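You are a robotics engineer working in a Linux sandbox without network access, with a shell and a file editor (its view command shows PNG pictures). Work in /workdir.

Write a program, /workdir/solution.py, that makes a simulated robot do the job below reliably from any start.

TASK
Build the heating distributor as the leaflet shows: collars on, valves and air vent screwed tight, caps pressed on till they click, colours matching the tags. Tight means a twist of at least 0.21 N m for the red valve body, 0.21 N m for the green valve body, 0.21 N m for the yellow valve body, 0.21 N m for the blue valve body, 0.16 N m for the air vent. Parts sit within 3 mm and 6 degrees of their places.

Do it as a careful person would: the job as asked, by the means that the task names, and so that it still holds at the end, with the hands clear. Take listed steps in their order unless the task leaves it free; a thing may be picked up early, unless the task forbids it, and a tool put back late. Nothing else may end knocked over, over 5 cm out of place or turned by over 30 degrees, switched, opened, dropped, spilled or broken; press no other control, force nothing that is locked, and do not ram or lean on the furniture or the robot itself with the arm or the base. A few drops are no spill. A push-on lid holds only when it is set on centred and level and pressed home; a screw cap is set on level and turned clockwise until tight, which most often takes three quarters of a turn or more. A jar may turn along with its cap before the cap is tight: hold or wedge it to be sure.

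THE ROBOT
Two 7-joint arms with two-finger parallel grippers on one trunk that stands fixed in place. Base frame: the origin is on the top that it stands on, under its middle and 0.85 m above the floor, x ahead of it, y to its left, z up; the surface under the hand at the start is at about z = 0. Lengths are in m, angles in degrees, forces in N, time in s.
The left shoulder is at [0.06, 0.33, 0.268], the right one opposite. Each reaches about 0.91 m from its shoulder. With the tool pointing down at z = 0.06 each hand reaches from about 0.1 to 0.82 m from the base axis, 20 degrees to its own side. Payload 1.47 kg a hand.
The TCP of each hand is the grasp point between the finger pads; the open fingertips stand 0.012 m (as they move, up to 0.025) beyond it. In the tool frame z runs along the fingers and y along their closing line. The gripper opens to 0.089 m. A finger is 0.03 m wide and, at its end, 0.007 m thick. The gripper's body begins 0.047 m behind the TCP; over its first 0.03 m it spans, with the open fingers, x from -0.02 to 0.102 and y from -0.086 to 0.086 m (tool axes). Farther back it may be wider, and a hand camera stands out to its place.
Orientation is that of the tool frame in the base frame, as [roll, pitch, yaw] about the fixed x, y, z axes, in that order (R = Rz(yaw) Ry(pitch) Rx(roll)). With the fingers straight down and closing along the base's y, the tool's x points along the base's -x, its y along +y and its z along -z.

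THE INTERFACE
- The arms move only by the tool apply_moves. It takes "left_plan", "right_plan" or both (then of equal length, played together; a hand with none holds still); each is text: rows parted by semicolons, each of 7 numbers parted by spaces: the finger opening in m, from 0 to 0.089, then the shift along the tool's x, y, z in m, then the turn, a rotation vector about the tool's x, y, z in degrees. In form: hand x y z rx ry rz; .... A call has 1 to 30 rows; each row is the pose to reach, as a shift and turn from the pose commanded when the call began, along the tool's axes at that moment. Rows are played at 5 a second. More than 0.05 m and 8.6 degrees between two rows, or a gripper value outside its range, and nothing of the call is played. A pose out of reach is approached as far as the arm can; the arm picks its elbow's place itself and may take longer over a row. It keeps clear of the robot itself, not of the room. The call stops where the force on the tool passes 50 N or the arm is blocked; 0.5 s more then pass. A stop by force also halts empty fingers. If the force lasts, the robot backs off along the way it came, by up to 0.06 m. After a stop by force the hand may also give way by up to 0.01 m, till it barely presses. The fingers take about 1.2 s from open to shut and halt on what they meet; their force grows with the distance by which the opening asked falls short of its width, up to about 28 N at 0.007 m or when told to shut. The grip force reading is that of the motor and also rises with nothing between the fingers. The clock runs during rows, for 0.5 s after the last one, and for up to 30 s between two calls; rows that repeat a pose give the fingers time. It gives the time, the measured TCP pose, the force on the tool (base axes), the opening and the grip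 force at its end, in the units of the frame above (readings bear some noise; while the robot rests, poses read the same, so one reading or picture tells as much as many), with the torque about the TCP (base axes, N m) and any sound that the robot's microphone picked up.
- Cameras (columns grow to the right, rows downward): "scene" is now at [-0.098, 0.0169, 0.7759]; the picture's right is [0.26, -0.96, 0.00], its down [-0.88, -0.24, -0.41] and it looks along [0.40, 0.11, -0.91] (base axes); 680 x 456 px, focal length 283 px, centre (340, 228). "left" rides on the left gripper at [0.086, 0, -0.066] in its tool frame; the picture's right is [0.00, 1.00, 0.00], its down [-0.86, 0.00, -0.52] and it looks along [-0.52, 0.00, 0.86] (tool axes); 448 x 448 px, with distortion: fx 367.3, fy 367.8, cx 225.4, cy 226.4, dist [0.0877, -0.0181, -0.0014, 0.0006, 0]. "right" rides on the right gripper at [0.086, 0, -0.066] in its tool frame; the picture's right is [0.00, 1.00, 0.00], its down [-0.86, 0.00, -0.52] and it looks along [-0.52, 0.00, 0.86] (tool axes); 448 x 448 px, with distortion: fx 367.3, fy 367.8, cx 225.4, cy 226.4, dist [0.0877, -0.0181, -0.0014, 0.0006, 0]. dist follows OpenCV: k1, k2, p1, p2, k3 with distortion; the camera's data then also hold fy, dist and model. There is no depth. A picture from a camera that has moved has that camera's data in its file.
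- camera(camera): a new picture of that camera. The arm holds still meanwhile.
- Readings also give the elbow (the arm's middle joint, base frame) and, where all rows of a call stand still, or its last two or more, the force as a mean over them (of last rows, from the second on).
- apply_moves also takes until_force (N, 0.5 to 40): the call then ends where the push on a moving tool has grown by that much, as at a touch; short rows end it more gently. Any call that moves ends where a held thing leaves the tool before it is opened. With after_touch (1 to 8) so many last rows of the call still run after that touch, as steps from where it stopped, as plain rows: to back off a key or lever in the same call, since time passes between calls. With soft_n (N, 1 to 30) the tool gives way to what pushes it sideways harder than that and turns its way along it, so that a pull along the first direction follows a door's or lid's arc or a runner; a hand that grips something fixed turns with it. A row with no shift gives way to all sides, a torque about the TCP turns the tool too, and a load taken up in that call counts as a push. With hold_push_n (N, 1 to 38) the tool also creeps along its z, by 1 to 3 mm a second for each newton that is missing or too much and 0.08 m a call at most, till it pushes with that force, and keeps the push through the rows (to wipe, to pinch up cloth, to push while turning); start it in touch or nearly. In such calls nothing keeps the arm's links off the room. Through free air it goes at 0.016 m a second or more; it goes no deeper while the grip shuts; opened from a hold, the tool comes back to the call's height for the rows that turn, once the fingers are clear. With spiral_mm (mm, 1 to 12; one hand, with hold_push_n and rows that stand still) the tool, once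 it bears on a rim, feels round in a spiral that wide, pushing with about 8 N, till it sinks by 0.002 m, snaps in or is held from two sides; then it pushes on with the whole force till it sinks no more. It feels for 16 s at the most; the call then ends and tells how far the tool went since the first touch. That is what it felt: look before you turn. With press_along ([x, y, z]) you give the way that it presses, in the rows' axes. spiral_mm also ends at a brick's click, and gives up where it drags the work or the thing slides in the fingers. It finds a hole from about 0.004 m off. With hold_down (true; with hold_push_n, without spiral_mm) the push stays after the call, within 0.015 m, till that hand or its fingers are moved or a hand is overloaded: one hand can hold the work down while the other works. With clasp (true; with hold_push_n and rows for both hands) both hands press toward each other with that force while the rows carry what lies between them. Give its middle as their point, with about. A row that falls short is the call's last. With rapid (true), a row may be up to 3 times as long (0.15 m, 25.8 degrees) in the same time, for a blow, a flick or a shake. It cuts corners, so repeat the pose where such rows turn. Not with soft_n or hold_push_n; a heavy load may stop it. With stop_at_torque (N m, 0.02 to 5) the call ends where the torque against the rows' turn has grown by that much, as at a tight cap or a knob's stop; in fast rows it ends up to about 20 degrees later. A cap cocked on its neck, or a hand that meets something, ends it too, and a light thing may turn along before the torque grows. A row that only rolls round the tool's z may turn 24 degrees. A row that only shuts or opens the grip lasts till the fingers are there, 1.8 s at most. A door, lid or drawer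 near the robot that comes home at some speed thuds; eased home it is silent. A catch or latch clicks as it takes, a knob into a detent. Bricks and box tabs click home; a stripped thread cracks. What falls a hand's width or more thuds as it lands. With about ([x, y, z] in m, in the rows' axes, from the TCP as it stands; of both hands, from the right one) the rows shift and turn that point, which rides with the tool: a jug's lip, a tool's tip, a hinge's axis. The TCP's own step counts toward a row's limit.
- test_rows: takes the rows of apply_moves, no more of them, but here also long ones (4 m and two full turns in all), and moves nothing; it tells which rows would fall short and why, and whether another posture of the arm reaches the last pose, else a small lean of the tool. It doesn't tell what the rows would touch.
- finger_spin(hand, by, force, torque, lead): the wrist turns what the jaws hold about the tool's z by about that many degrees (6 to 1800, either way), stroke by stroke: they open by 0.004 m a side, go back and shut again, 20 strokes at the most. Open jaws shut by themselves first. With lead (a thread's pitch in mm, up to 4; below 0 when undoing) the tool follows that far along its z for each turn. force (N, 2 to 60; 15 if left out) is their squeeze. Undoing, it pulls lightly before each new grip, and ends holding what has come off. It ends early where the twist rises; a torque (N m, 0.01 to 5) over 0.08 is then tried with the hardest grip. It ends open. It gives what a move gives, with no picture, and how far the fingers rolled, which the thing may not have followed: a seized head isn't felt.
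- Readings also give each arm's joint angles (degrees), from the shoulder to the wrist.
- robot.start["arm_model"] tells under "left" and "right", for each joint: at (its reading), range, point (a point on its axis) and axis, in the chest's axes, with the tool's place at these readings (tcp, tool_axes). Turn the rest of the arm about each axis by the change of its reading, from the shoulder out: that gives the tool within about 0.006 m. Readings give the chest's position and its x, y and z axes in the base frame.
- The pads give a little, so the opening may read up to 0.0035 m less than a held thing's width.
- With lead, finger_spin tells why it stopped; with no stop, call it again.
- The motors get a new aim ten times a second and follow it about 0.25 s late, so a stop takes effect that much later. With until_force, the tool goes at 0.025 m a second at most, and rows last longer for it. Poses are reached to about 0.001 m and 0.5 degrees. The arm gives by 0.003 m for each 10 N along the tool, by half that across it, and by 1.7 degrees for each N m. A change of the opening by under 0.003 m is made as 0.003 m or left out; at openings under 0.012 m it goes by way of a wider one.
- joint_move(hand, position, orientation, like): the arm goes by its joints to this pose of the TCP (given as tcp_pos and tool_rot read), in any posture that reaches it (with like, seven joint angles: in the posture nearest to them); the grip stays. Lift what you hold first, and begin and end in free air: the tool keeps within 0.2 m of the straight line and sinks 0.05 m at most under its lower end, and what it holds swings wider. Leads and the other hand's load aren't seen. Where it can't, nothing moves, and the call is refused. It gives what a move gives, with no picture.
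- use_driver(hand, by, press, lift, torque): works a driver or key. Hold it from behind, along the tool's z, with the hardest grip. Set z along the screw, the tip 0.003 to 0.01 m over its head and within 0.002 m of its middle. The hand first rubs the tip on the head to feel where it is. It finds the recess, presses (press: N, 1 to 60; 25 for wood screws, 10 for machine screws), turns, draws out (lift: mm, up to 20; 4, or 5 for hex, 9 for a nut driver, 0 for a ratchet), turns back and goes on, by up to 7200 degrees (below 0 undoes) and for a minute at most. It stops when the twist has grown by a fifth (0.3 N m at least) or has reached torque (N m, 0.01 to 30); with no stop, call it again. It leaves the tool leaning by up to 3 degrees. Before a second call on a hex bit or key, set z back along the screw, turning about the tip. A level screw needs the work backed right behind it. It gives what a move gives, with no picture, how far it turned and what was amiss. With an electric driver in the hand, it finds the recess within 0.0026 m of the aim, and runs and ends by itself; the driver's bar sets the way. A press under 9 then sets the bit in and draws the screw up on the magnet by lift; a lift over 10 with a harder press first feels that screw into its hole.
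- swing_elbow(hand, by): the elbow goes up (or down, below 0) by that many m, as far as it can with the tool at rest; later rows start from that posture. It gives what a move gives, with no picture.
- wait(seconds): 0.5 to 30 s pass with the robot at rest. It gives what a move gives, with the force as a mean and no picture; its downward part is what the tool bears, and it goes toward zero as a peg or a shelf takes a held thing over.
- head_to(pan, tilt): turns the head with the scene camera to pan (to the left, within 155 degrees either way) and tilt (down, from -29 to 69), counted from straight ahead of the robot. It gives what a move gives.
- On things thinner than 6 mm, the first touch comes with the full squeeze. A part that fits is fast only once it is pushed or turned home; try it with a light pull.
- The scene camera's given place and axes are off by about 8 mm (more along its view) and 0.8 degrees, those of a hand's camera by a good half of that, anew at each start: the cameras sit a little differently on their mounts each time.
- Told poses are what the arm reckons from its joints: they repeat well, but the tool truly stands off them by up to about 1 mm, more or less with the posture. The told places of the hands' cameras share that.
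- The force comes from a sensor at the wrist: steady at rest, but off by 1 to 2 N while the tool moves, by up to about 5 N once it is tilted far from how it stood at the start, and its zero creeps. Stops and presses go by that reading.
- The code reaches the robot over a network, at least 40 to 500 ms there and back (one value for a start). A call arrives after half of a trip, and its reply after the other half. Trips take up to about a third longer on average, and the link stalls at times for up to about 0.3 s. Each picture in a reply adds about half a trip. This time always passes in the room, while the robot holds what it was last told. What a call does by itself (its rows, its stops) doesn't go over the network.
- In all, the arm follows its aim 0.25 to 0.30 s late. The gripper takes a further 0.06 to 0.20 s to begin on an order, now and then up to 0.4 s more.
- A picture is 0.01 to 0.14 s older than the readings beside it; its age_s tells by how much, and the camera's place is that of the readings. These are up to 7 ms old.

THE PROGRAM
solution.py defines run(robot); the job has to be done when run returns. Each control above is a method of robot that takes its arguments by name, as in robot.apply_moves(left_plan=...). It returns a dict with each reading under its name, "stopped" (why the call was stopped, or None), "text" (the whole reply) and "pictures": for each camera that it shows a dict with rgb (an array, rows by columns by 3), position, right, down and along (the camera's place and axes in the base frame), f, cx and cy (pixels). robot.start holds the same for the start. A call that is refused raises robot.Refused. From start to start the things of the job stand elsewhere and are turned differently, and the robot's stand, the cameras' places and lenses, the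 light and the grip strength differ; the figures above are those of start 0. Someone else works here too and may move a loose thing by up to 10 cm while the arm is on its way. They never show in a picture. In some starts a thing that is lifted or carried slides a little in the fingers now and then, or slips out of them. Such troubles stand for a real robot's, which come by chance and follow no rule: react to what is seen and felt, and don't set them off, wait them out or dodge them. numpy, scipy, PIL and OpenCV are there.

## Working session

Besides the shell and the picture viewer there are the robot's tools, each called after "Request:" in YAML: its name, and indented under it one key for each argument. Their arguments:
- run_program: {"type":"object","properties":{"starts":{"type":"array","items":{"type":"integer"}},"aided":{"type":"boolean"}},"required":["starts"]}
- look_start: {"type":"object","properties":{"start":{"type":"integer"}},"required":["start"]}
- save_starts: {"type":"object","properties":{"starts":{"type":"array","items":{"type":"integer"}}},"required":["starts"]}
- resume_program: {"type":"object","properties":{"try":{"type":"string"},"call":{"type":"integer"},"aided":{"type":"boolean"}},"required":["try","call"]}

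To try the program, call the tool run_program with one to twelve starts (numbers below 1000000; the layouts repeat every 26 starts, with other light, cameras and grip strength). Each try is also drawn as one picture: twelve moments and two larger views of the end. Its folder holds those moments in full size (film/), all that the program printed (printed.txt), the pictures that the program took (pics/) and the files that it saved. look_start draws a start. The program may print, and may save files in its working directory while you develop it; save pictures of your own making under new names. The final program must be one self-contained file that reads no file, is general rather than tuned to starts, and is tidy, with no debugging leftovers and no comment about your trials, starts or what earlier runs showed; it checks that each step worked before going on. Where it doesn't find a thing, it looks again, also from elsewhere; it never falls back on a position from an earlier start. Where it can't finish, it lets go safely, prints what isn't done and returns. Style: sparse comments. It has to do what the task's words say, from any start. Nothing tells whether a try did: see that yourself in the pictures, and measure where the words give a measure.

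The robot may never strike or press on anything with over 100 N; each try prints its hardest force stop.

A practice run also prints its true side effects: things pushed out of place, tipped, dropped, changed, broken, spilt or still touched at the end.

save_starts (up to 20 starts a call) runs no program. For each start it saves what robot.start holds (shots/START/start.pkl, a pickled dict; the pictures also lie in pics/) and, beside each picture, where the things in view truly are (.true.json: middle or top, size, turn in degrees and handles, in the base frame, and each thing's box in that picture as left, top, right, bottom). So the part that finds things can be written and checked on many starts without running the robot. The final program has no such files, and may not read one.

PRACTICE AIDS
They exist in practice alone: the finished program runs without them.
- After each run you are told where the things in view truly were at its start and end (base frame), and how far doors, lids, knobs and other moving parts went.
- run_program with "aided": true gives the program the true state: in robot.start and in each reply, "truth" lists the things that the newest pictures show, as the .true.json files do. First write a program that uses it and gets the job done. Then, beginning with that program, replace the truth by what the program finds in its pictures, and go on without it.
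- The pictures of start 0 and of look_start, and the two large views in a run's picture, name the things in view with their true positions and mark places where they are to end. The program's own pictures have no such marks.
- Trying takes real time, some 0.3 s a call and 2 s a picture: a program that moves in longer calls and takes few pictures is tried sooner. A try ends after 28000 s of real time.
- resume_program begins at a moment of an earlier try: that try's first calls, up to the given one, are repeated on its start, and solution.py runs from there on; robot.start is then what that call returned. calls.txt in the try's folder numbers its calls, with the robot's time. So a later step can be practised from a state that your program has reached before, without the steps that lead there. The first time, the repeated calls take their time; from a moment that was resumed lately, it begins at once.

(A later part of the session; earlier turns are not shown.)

```bash
cd /workdir; cat src/h_job.py
```

```text
# ---------------------------------------------------------------- the job

Pick = namedtuple("Pick", "arm part grasps ways user")


class Job:
    def __init__(self, robot):
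        self.link, self.bench = Link(robot), Bench()
        self.arms = left, right = Arm(self.link, "left"), Arm(self.link, "right")
        left.other, right.other = right, left
        self.busy, self.lost = set(self.arms), np.zeros(3)
        self.searches = self.in_vain = 0

    def nearest(self, point):
        return sorted(self.arms, key=lambda arm: flat_distance(arm.chain.shoulder, point))

    def park(self, arm):
        postures = (np.r_[PARKED, roll] for roll in sorted(range(-120, 121, 40), key=lambda roll: abs(roll - arm.q[6])))
        arm.travel([Way(0, 0, arm.chain.pose(q), q) for q in postures], self.bench.aloft)
        self.busy.discard(arm)

    def use(self, arm):
        if arm.other in self.busy:
            self.park(arm.other)
        self.busy.add(arm)

    def peer(self, arm, target, distance, dip, headings):
        """A picture of the target from one of these headings; None if the arm can't get there."""
        self.use(arm)
        aloft = self.bench.aloft
        ways = arm.ways([[look_pose(target, distance, heading, dip)] for heading in headings], aloft, aloft)
        if not ways:
            return None
        arm.travel(ways, aloft)
        return arm.look()

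    # ------------------------------------------------------------ looking round

    def sweep(self, x, ys):
        views = [self.peer(self.nearest((x, y))[0], vec(x, y, 0), 0.44, 88, range(-90, 91, 15)) for y in ys]
        return [view for view in views if view]

    def survey(self):
        bench, views = self.bench, []
        for x, ys in ((0.27, (-0.5, -0.28, -0.06, 0.14, 0.36, 0.58, 0.78)), (0.24, np.arange(0.7, -0.65, -0.21)),
                      (0.31, np.arange(-0.6, 0.9, 0.16))):
            views += self.sweep(x, ys)
            bench.bar, quality = find_bar(bench.shape, views)
            trays = [pose for quality, pose in find_trays(views)[:2] if quality > 0.52]
            print("survey", round(quality, 2), bench.bar.p.round(3), bearing(bench.bar.R[:, 0]).round(), [t.p.round(3) for t in trays], file=LOG)  #dbg
            if quality > 0.54 and len(trays) == 2:
                break
        else:
            raise Trouble("the bar and the two trays were not found")
        bench.trays = trays
        for arm in self.nearest(self.nearest(bench.bar.p)[0].chain.shoulder * -1):
            if flat_distance(arm.chain.shoulder, bench.bar.p) < 0.66:
                views += self.calibrate(arm)
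        bench.tags, lead = read_tags(bench.bar, views)
        for distance in (0.24, 0.3, 0.35):
            if lead < 0.3:
                headings = bearing(bench.bar.R[:, 1]) + np.arange(-45, 46, 15)
                view = self.peer(self.nearest(bench.bar.p)[0], bench.bar.p, distance, 62, headings)
                views += [view] if view and bench.follow_bar(view) else []
                bench.tags, lead = read_tags(bench.bar, views)
        print("tags", bench.tags, round(lead, 2), file=LOG)  #dbg
        if lead < 0.15:
            raise Trouble("the tags could not be read")
        return views

    def calibrate(self, arm):
        """Finds how the hand's camera sits, from pictures of the bar taken from several sides."""
        bench, side = self.bench, np.sign(arm.chain.shoulder[1])
        for attempt in range(3):
            outward, views = bearing(bench.bar.p - arm.chain.shoulder) + 20 * attempt, []
            for heading, distance, dip in ((-75, 0.27, 75), (-15, 0.23, 58), (45, 0.23, 60),
                                           (105, 0.27, 80), (160, 0.27, 70), (15, 0.32, 85)):
                if len(views) < 4:
                    headings = outward + side * heading + vec(-15, 0, 15)
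                    view = self.peer(arm, bench.bar.p + TUBE_Z * Z, distance, dip, headings)
                    views += [view] if view else []
            if len(views) < 3:
                return []
            bar, shape = bench.bar, bench.shape
            x = fit(shape, views, lambda x: [(v.told @ nudge(x[3:])).inverse @ bar @ on_table(*x[:3]) for v in views],
                    (0.006, 0.006, 2, 0.004, 0.004, 0.008, 0.4, 0.4, 0.4), (12, 9, 6, 4, 3, 2, 1.5, 1, 1))
            arm.mount.fix, bench.bar = nudge(x[3:]), bar @ on_table(*x[:3])
            print("calib", arm.side, (x * vec(1e3, 1e3, 1, 1e3, 1e3, 1e3, 1, 1, 1)).round(1), [round(agreement(shape, v, bench.bar), 2) for v in views], file=LOG)  #dbg
            if min(agreement(shape, view, bench.bar) for view in views) > 0.45:
                arm.mount.measured = True
                return views
            arm.mount.fix = Pose()
            self.seek_bar(arm)
        raise Trouble(f"the {arm.side} camera could not be calibrated")

    def seek_bar(self, arm):
        bench, views = self.bench, []
        for shift in (0, 0.12, -0.12, 0.25, -0.25):
            view = self.peer(arm, vec(0.26, bench.bar.p[1] + shift, 0), 0.42, 88, range(0, 360, 30))
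            if view:
                views.append(view)
                pose, quality = find_bar(bench.shape, views)
                if quality > 0.54:
                    bench.bar = pose
                    return
        raise Trouble("the bar was not found")

    def search(self, kinds):
        """Looks for missing parts, first where one was lost, from another height and side each time."""
        bench, self.searches, self.in_vain = self.bench, self.searches + 1, self.in_vain + 1
        distance, dip, x = ((0.4, 88, 0.27), (0.3, 75, 0.3), (0.3, 80, 0.14), (0.36, 65, 0.25))[(self.in_vain - 1) % 4]
        near, missing = self.lost * vec(1, 1, 0), sum(map(bench.missing, kinds))
        places = [vec(x, y, 0) for y in np.arange(-0.6, 0.95, 0.45 * distance) if y > bench.leaflet.pose.p[1] + 0.2]
        for place in [near] + sorted(places, key=lambda place: flat_distance(place, near)):
            for arm in self.nearest(place):
                view = self.peer(arm, place, distance, dip, 70 * self.searches + np.arange(-75, 76, 25))
                if view:
                    print("   search", place.round(2), [(p.kind.name, p.middle.round(3).tolist(), p.pose.axis.round(1).tolist(), round(p.merit, 2)) for p in self.review(view) if p.kind in kinds], "call", CALLS[0], file=LOG); break  #dbg
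                    self.review(view)
                    break
            if sum(map(bench.missing, kinds)) < missing:
                self.in_vain = 0
                return

    def review(self, view):
        bench = self.bench
        if view.mount.measured:
            bench.follow_trays([view])
            tube = bench.bar(np.outer(np.linspace(-0.15, 0.15, 10), X) + TUBE_Z * Z)
            if view.shows(view.project(tube)).mean() > 0.45:
                bench.follow_bar(view)
        return bench.note(view)

    # ------------------------------------------------------------ taking and putting down

    def strain_at(self, arm, seat):
        """How hard it is for the arm to work at the seat."""
        top = self.bench.bar((seat.x, 0, 0))
        paths = [[Pose(top + z * Z, tool_axes(heading)) for z in (CARRY_Z, 0.11)] for heading in range(0, 360, 30)]
        return np.sort(arm.strain(paths, ROOM))[1] if arm.mount.measured else np.inf

    def plan(self, parts, fits, least):
        """The easiest of the parts to take, and how; fits pairs the arms with the seats that they can work at."""
        bench = self.bench
        solids = {part: bench.around(part, least) for part in parts}
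        ranked = [(clear_grasps(part, solids[part], least), part) for part in parts]
        ranked = sorted((entry for entry in ranked if entry[0]),
                        key=lambda entry: entry[0][0].toll + 30 * entry[1].handled - 60 * min(entry[1].merit, 0.3))
        for options, part in ranked:
            users = [arm for arm in self.arms if any(user is arm and seat.kind is part.kind for user, seat in fits)]
            for arm in sorted(self.nearest(part.middle), key=lambda arm: arm not in users):
                self.use(arm)
                for batch in (options[:40], options[40:240], options[240:]):
                    tolls = vec(*(grasp.toll for grasp in batch))
                    tolls += 15 * min(part.handled, 4) * arm.random.random(len(batch))
                    paths = approaches([grasp.pose for grasp in batch], [part.middle] * len(batch), bench.aloft)
                    ways = arm.ways(paths, solids[part], bench.aloft, tolls)
                    if ways:
                        return Pick(arm, part, batch, ways, arm.other if users == [arm.other] else arm)
        return None

    def take(self, plan, least):
        """Looks at the part from above, grips it and lifts it; returns the grasp used."""
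        bench, arm, part = self.bench, plan.arm, plan.part
        part.handled, self.lost = part.handled + 1, part.middle
        grasp = plan.grasps[arm.travel(plan.ways, bench.aloft).index]
        seen = [p for p in self.review(arm.look()) if p.kind is part.kind and p.overlaps(part) and p.merit > 0]
        print("   hover", part.kind.name, [(round(p.merit, 2), (1000 * (p.middle - part.middle)).round(1).tolist()) for p in seen], file=LOG)  #dbg
        if not seen:
            raise Trouble(f"the {part.kind.name} is not where it was")
        part = seen[0]
        bench.forget(part)
        bench.parts.append(part)
        solids = bench.around(part, least)
        options = [g for g in clear_grasps(part, solids, least - 0.001, grasp.pose) if g.toll < grasp.toll + 60]
        options.sort(key=lambda g: g.toll + 0.5 * turn_between(g.pose, grasp.pose))
        grasp = next((g for g in options if arm.can_follow([backed(g.pose, HOVER_Z), g.pose], solids)), None)
        if grasp is None:
            raise Trouble(f"there is no room for the fingers at the {part.kind.name}")
        print("   grasp", arm.side[0], plan.user.side[0], part.kind.name, part.middle.round(4), part.pose.axis.round(2), "toll", round(grasp.toll), "room", round(grasp.room * 1e3, 1), "open", round(grasp.opening, 4), "tilt", round(angle_between(grasp.pose.axis, -Z)), grasp.flips, file=LOG)  #dbg
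        part.failed.append(grasp.pose)
        arm.settle(backed(grasp.pose, HOVER_Z - 0.01), grasp.opening)
        idle = arm.weight
        touched = arm.feel(grasp.pose.p, 0.024, 5, grasp.pose.axis)
        if not arm.is_at(grasp.pose, 0.0025 if touched else 0.004, 4):
            raise Trouble(f"the fingers did not get round the {part.kind.name}")
        arm.grip(0)
        at_grip, width = arm.pose, arm.width
        if not max(grasp.width - 0.008, 0.002) < width < grasp.width + 0.0035:
            raise Trouble(f"the {part.kind.name} was not gripped")
        self.try_lift(arm, part, idle)
        arm.held, arm.gripped = Part(part.kind, centred(at_grip.inverse @ part.pose, part.kind)), width
        arm.held.handled = part.handled - 1
        bench.forget(part)
        self.withdraw(arm)
        self.check_hold(arm)
        return grasp

    def try_lift(self, arm, part, idle):
        """Lifts the gripped part a little, and sets it back if it brings something heavy along."""
        low = arm.pose
        if arm.slide(low + -0.012 * low.axis, 0.006):
            raise Trouble(f"the {part.kind.name} did not come up")
        print("   lift", round(arm.weight - idle, 1), file=LOG)  #dbg
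        if arm.weight - idle > 2.3:
            self.link.call("wait", seconds=0.5)
            if arm.weight - idle > 2.3:
                arm.slide(low, 0.004)
                part.snags += 1
                if part.snags > 1:
                    raise Impasse(f"a {part.kind.name} is jammed on something and can't be lifted by itself")
                raise Trouble(f"the {part.kind.name} is caught on something")

    def withdraw(self, arm):
        """Lifts the hand clear of everything on the table."""
        pose = arm.pose
        if pose.p[2] < 0.07 and pose.axis[2] < -0.65 and arm.slide(backed(pose, 0.09)):
            raise Trouble(f"the {arm.side} hand was stopped as it drew back")
        arm.rise(CARRY_Z if arm.held else max(HOVER_Z, CARRY_Z if pose.axis[2] > -0.8 else 0))

    def placings(self, arm, tip, taker):
        """Ways to set the held part on a free spot where the taker can pick it up well, and the tool's poses there."""
        bench, held = self.bench, arm.held
        kind, solids = held.kind, bench.solids()
        closing = arm.pose.R[:, 1]
        tool = Pose(R=aligning(closing, closing * vec(1, 1, 0)) @ turn(closing, tip) @ arm.pose.R)
        axis = (tool @ held.pose).axis
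        lying = abs(axis[2]) < 0.7
        tool = Pose(R=aligning(axis, unit(axis * vec(1, 1, 0)) if lying else np.sign(axis[2]) * Z) @ tool.R)
        tool = tool + ((kind.width if lying else kind.height) / 2 * Z - tool(held.middle))
        options = [(Pose(spot, turn(Z, yaw)) @ tool, gap)
                   for spot, gap in bench.free_spots() for yaw in range(0, 360, 20)]
        options = [options[i] for i in arm.random.permutation(len(options))[:900]]
        ends, gaps = [end for end, _ in options], vec(*(gap for _, gap in options))
        then = [next_grasp(Part(kind, end @ held.pose), arm.random.uniform(0, 360)) for end in ends]
        room = hand_room(ends, arm.width + 0.014, solids)
        if taker:
            room = np.minimum(room, hand_room(then, kind.girth + 0.012, solids))
        good = np.flatnonzero(room > 0.003)[:300]
        tolls = 4000 * np.maximum(0.012 - room[good], 0) + 2000 * np.maximum(0.02 - gaps[good], 0)
        tolls += vec(*(bench.remoteness(ends[i](held.middle)) for i in good))
        if taker:
            paths = approaches([then[i] for i in good], [ends[i](held.middle) for i in good], bench.aloft)
            tolls += taker.strain(paths, solids)
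        ends, tolls = [ends[i] for i in good[np.isfinite(tolls)]], tolls[np.isfinite(tolls)]
        paths = [[end + (CARRY_Z + 0.01 - end.p[2]) * Z, end + 0.08 * Z, end] for end in ends]
        return arm.ways(paths, solids, bench.aloft, tolls), ends

    def put_down(self, arm, flip, user):
        """Sets the held part down for the user, tipped up by a quarter turn if flip."""
        bench, held = self.bench, arm.held
        for tip, taker in product((90, 0) if flip else (0,), (user, user.other, None)):
            ways, ends = self.placings(arm, tip, taker)
            if ways:
                break
        way = arm.travel(ways, bench.aloft)
        end = ends[way.index]
        print("   put", tip, taker and taker.side, "at", end(held.middle).round(3), "tool z", end.axis.round(2), "cost", round(way.cost), file=LOG)  #dbg
        self.check_hold(arm)
        arm.settle(way.pose, within=0.002)
        if not arm.feel(end.p + 0.02 * Z, 0, 6):
            arm.settle(end + 0.02 * Z, within=0.002)
            arm.feel(end.p - 0.005 * Z, 0.025, 4)
        self.check_hold(arm)
        print("      down", round(1e3 * (arm.pose.p[2] - end.p[2]), 1), file=LOG)  #dbg
< truncated lines 266-314 >
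... = Pose(R=aligning(axis, Z) @ arm.pose.R)
        tool = tool + (stud - tool(held.pose.p))
        arm.settle(tool + max(seat.entry + 0.012, CLEAR_Z) * Z)
        if arm.feel(tool.p + (seat.entry + 0.008) * Z, 0, 5):
            return False
        # Each miss tells where the stud is not, and a touch on its chamfer that it is near.
        spots = 0.0004 * vec(*product(range(-12, 13), range(-12, 13), [0]))
        belief, heights = (1 + (np.linalg.norm(spots, axis=1) / 0.0015) ** 2) ** -2.0, []
        for _ in range(8):
            aim = tool + spots[np.argmax(belief)]
            arm.settle(aim + (seat.entry + 0.007) * Z, within=0.0015)
            touched = arm.feel(aim.p + (seat.start - 0.006) * Z, 0.04, 6)
            foot = arm.pose(held.pose.p)
            print("   set_on", held.kind.name, "x", seat.x, "aim", (1e3 * spots[np.argmax(belief)][:2]).round(1), "at", (1e3 * (foot - stud)).round(1), "touched", touched, "stud", stud.round(4), file=LOG)  #dbg
            self.check_hold(arm)
            if not touched or not seat.start - 0.004 < foot[2] < seat.entry + 0.004:
                break
            if foot[2] < seat.start + min(0.55 * (seat.entry - seat.start), 0.005):
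                seat.state, seat.z, arm.held = SET_ON, np.clip(foot[2], seat.home, seat.start + 0.001), None
                return True
            heights = sorted(heights + [foot[2] - seat.entry])
            if len(heights) > 3 and heights[-1] - heights[-3] < 0.0005 and abs(heights[-2]) > 0.0014:
                # A picture leaves open how far along its line of sight the part sits; the stud's flat top tells.
                sight = held.middle - CAMERA_AT
                held.pose += sight * heights[-2] / -(arm.pose.R @ sight)[2]
                break
            off = flat_distance(spots.T, foot - stud)
            if foot[2] < seat.entry - 0.0007:
                belief *= 0.02 + ramp(off, 0.0006, 0.0014) * ramp(off, 0.003, 0.002)
            else:
                belief *= 0.02 + ramp(off, 0.001, 0.0022)
            arm.rise(aim.p[2] + seat.entry + 0.007)
        return False

    def upright_at(self, arm, seat, tips, opening):
        """The tool straight over the seat at its present heading, with the fingertips at this height."""
        return Pose(self.bench.bar((seat.x, 0, tips + fingertip(opening))), tool_axes(heading_of(arm.pose)))

    def regrip(self, arm, seat, height, opening, back):
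        """Lets go, rolls back, and takes hold again this far up the part; returns the idle torque."""
        arm.grip(opening)
        if arm.roll(max(arm.arc(self.bench.solids(seat.x), opening)[0], -back)):
            raise Trouble("the hand was stopped as it rolled back")
        arm.settle(self.upright_at(arm, seat, seat.z + height, seat.kind.girth), within=0.001)
        idle = arm.twist
        arm.grip(0)
        if not -0.003 < arm.width - seat.kind.girth < 0.007:
            raise Trouble(f"the {seat.kind.name} is not on its stud")
        return idle

    def screw(self, arm, seat):
        """Turns the part in, stroke by stroke, and tightens it."""
        kind, solids = seat.kind, self.bench.solids(seat.x)
        loose, turned, stops = kind.girth + 0.009, 0, 0
        while turned < 2500 and stops < 6:
            arm.slide(arm.pose + -0.0015 * Z)
            before, ahead = heading_of(arm.pose), arm.arc(solids, loose)[1]
            stopped = arm.roll(ahead, stop_at_torque=0.1)
            stroke = (before - heading_of(arm.pose) + 10) % 360 - 10
            turned, seat.z = turned + max(stroke, 30), max(seat.z - kind.pitch * stroke / 360, seat.home)
            print("   stroke", round(stroke), "of", ahead, "stopped", stopped, "T", arm.read("ft_torque"), "F", arm.read("contact_force"), "z", arm.pose.p[2].round(4), "total", round(turned), file=LOG)  #dbg
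            if stopped or arm.twist > 0.1:
                stops += 1
                if self.tighten(arm, seat):
                    arm.grip(loose + 0.005)
                    seat.z = seat.home
                    return
            self.regrip(arm, seat, kind.hold + 0.001, loose, 330)
        raise Trouble(f"the {kind.name} does not get tight")

    def tighten(self, arm, seat):
        """Small turns until the wrist reads well over the twist asked for; a valve is held by its flats.

        A torque stop leaves the hand springing back, so plain steps come last."""
        kind, goal = seat.kind, 1.6 * seat.kind.tight
        height, opening, steps = (0.006, 0.04, 32) if kind.sort == "valve" else (kind.hold, kind.girth + 0.009, 9)
        ahead = arm.arc(self.bench.solids(seat.x), opening)[1]
        idle = self.regrip(arm, seat, height, opening, max(110 - ahead, 0))
        if not arm.roll(30, 1, stop_at_torque=0.1) and arm.twist - idle < 0.08:
            return False
        twists = [arm.twist - idle]
        while twists[-1] < goal and len(twists) <= steps:
            arm.roll(np.clip((goal + 0.04 - twists[-1]) / 0.1, 1, 2))
            twists.append(arm.twist - idle)
        print("      twists", np.round(twists, 2).tolist(), "w", arm.width, file=LOG)  #dbg
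        return max(twists[-3:]) > 1.3 * kind.tight

    def press(self, arm, seat):
        """Presses the cap home with the shut fingertips."""
        top = seat.home + seat.kind.height
        for attempt in range(3):
            if attempt == 0:
                arm.rise(top + 0.018 + fingertip(0))
            above = self.upright_at(arm, seat, top + 0.014, 0)
            arm.settle(above)
            arm.grip(0)
            self.link.heard = ""
            arm.play([(0, 0, 0, z, 0, 0, 0) for z in np.r_[0.004, np.arange(0.008, 0.034, 0.0015)]], until_force=38)
            print("   press", repr(self.link.heard), "tips", round(arm.pose.p[2] - 0.025, 4), "F", arm.read("contact_force"), file=LOG)  #dbg
            if "snap" in self.link.heard or "click" in self.link.heard:
                seat.z = seat.home
                return
        raise Trouble(f"the {seat.kind.name} did not click")

    def fasten(self, arm, seat):
        if seat.kind.pitch:
            self.screw(arm, seat)
        else:
            arm.grip(seat.kind.girth + 0.012)
            if seat.kind.sort == "cap":
                self.press(arm, seat)
        self.withdraw(arm)
        self.verify(arm, seat)

    def verify(self, arm, seat):
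        """Looks whether the part is home, and from other sides before believing that it is not."""
        bench, states = self.bench, []
        for swing in (0, 60, -120):
            view = arm.look() if not swing else self.peer(
                arm, bench.bar(seat.pose.p + 0.015 * Z), 0.2, 50, heading_of(arm.pose) + swing + np.arange(-45, 46, 15))
            if view and bench.follow_bar(view):
                states.append(bench.inspect(view, seat))
                if states[-1] == DONE:
                    break
        seat.state = max(states, default=SET_ON)
        if seat.state != DONE:
            seat.z = seat.start
            raise Trouble(f"the {seat.kind.name} is not home")

    def revisit(self, seat):
        """Goes back to a part that is set on but not yet fastened."""
        bench, kind = self.bench, seat.kind
        arm = min(self.arms, key=lambda arm: self.strain_at(arm, seat))
        self.use(arm)
        solids, opening, tips = bench.solids(seat.x), kind.girth + 0.012, seat.z + kind.hold + 0.001
        point = bench.bar((seat.x, 0, tips + fingertip(opening)))
        lows = [Pose(point, tool_axes(heading)) for heading in range(0, 360, 15)]
        tolls = 3000 * np.maximum(0.01 - hand_room(lows, opening, solids), 0) + 20 * arm.random.random(len(lows))
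        arm.travel(arm.ways([[backed(low, CARRY_Z), low] for low in lows], solids, bench.aloft, tolls), bench.aloft)
        view = arm.look()
        if not bench.follow_bar(view):
            return self.seek_bar(arm)
        if kind is COLLAR or bench.inspect(view, seat) == EMPTY:
            return self.verify(arm, seat)
        low = self.upright_at(arm, seat, tips, opening)
        arm.settle(backed(low, CARRY_Z - 0.005), opening)
        if kind.pitch:
            if arm.feel(low.p, 0.03, 5):
                raise Trouble(f"the fingers met something at the {kind.name}")
            self.regrip(arm, seat, kind.hold + 0.001, opening, 330)
        self.fasten(arm, seat)

    # ------------------------------------------------------------ the steps

    def advance(self, seats):
        """One move towards filling these seats."""
        bench = self.bench
        for seat in seats:
            if seat.state == SET_ON:
                return self.revisit(seat)
        empty = [seat for seat in seats if seat.state == EMPTY]
        kinds = {seat.kind for seat in empty}
        parts = [part for part in bench.parts if part.kind in kinds]
        if not parts or any(map(bench.missing, kinds)) and not self.in_vain:
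            if self.in_vain >= 8:
                raise Impasse(f"a {next(filter(bench.missing, kinds)).name} can't be found")
            return self.search(kinds)
        strains = {(arm, seat): self.strain_at(arm, seat) for arm in self.arms for seat in empty}
        fits = {(arm, seat) for (arm, seat), strain in strains.items() if strain < strains[arm.other, seat] + 70}
        if not fits:
            raise Trouble(f"neither arm reaches the place of the {empty[0].kind.name}")
        blockers = [other for other in bench.parts if other not in parts
                    and any(flat_distance(other.middle, part.middle) < 0.07 for part in parts)]
        for choice, least in ((parts, 0.0015), (blockers, 0.0015), (parts, -0.001)):
            plan = self.plan(choice, fits, least)
            if plan:
                break
        else:
            for part in parts:
                bench.forget(part)
            raise Trouble(f"the fingers can't get at the {parts[0].kind.name}")
        grasp = self.take(plan, least)
        arm, kind = plan.arm, plan.part.kind
        slant = angle_between(grasp.pose.axis, -Z)
        handy = slant < 5 and abs(arm.held.middle[0]) < 0.002 if kind.pitch else slant < 27
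        places = [seat for seat in empty if seat.kind is kind and (arm, seat) in fits]
        if places and arm.holds_upright and grasp.width == kind.girth and handy:
            self.fasten(arm, self.mount(arm, places))
        else:
            self.put_down(arm, grasp.flips, plan.user)

    def empty_hand(self, arm, anywhere):
        if arm.lost_hold:
            self.lost, self.in_vain, arm.held = arm.pose.p, 0, None
        if arm.held and anywhere:
            arm.feel(arm.pose.p * vec(1, 1, 0), 0.04, 4)
            self.lost, self.in_vain, arm.held = arm.pose.p, 0, None
        if not arm.held and arm.opening == 0 and arm.pose.p[2] < HOVER_Z - 0.02:
            arm.grip(min(arm.width + 0.012, OPEN))
        self.withdraw(arm)
        if arm.held:
            self.put_down(arm, False, arm)

    def recover(self):
        """Brings both hands up, empty."""
        for arm in self.arms:
            for attempt in range(4):
                try:
                    self.empty_hand(arm, attempt > 2)
                    break
                except Trouble as trouble:
                    print(trouble)
                    print("TROUBLE in recover", trouble, "call", CALLS[0], file=LOG)  #dbg

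    def take_stock(self):
        bench, views = self.bench, self.survey()
        bench.seats, self.lost = leaflet_seats(bench.tags), bench.bar.p
        bench.follow_trays([view for view in views if view.mount.measured])
        for view in views:
            if any(viewing([view], tray.p, 260) for tray in bench.trays):
                bench.note(view)
        print("parts", [(p.kind.name, p.middle.round(3).tolist(), round(p.merit, 2)) for p in bench.parts], file=LOG)  #dbg

    def build(self):
        self.take_stock()
        for sort in ("collar", "valve", "air vent", "cap"):
            seats = [seat for seat in self.bench.seats if seat.kind.sort == sort]
            for _ in range(10 + 6 * len(seats)):
                if all(seat.state == DONE for seat in seats):
                    break
                try:
                    print("t", self.link.reading["clock"], "call", CALLS[0], [s.state for s in self.bench.seats], file=LOG)  #dbg
                    self.advance(seats)
                except Trouble as trouble:
                    print(f"{trouble}; trying again")
                    print("TROUBLE", trouble, "call", CALLS[0], file=LOG)  #dbg
                    if STOP_AT_TROUBLE(trouble): return  #dbg
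                    self.recover()
            else:
                return

    def leave(self):
        self.recover()
        for arm in list(self.busy):
            self.park(arm)


def centred(pose, kind):
    """A part's pose in the tool's frame once the jaws have squared it up."""
    part, axis = Part(kind, pose), pose.axis
    square = unit(axis * (vec(1, 0, 1) if abs(axis[1]) < 0.7 else Y))
    R = aligning(axis, square) @ pose.R
    return Pose(part.middle * vec(1, abs(part.middle[1]) > 0.008, 1) - R[:, 2] * kind.height / 2, R)


def measure_held(arm, view, lead):
    """Finds how the part sits between the fingers, and tells whether that is clear.

    A slip is believed only where it fits the picture better by lead."""
    held, local = arm.held, view.pose.inverse @ arm.pose
    kind, middle, fits = held.kind, held.middle, []
    rolls = (0, 30) if kind.pitch else (0,)
    narrow, wide = (0.0015, 0.001, 0.0006, 1), (0.003, 0.001, 0.003, 5)
    for (slip, spread), roll in product(((0, narrow), (0, wide), (0.005, wide)), rolls):
        def place(x):
            about_middle = Pose(middle + (x[0], x[1], x[2] + slip), turn(Y, x[3]))
            return about_middle @ (held.pose + -middle) @ Pose(R=turn(Z, roll + x[4]))

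        x = fit(kind.shape, [view], lambda x: [local @ place(x)], (*spread, 15 if kind.pitch else 0.1),
                (7, 5, 3, 2, 1.3, 1))
        fits.append((agreement(kind.shape, view, arm.pose @ place(x)), place(x), x + (0, 0, slip, 0, roll)))
    steady, slipped = (max(some, key=lambda entry: entry[0]) for some in (fits[:len(rolls)], fits[len(rolls):]))
    moved = abs(slipped[2][2]) > 0.002 or abs(slipped[2][3]) > 3
    quality, pose, _ = slipped if moved and slipped[0] > steady[0] + lead else steady
    print("   held", kind.name, [(round(f[0], 2), (f[2] * vec(1e3, 1e3, 1e3, 1, 1)).round(1).tolist()) for f in (steady, slipped)], "SLIP" if pose is slipped[1] else "", file=LOG)  #dbg
    if quality > 0.3:
        held.pose = pose
    return quality > 0.3


def run(robot):
    job = Job(robot)
    for stage in (job.build, job.leave):
        try:
            stage()
        except (Trouble, Impasse) as trouble:
            print(trouble)
    seats = job.bench.seats
    undone = [seat.kind.name for seat in seats if seat.state != DONE] if seats else ["everything"]
    print("Not done: " + ", ".join(undone) if undone else "The distributor is built.")
```

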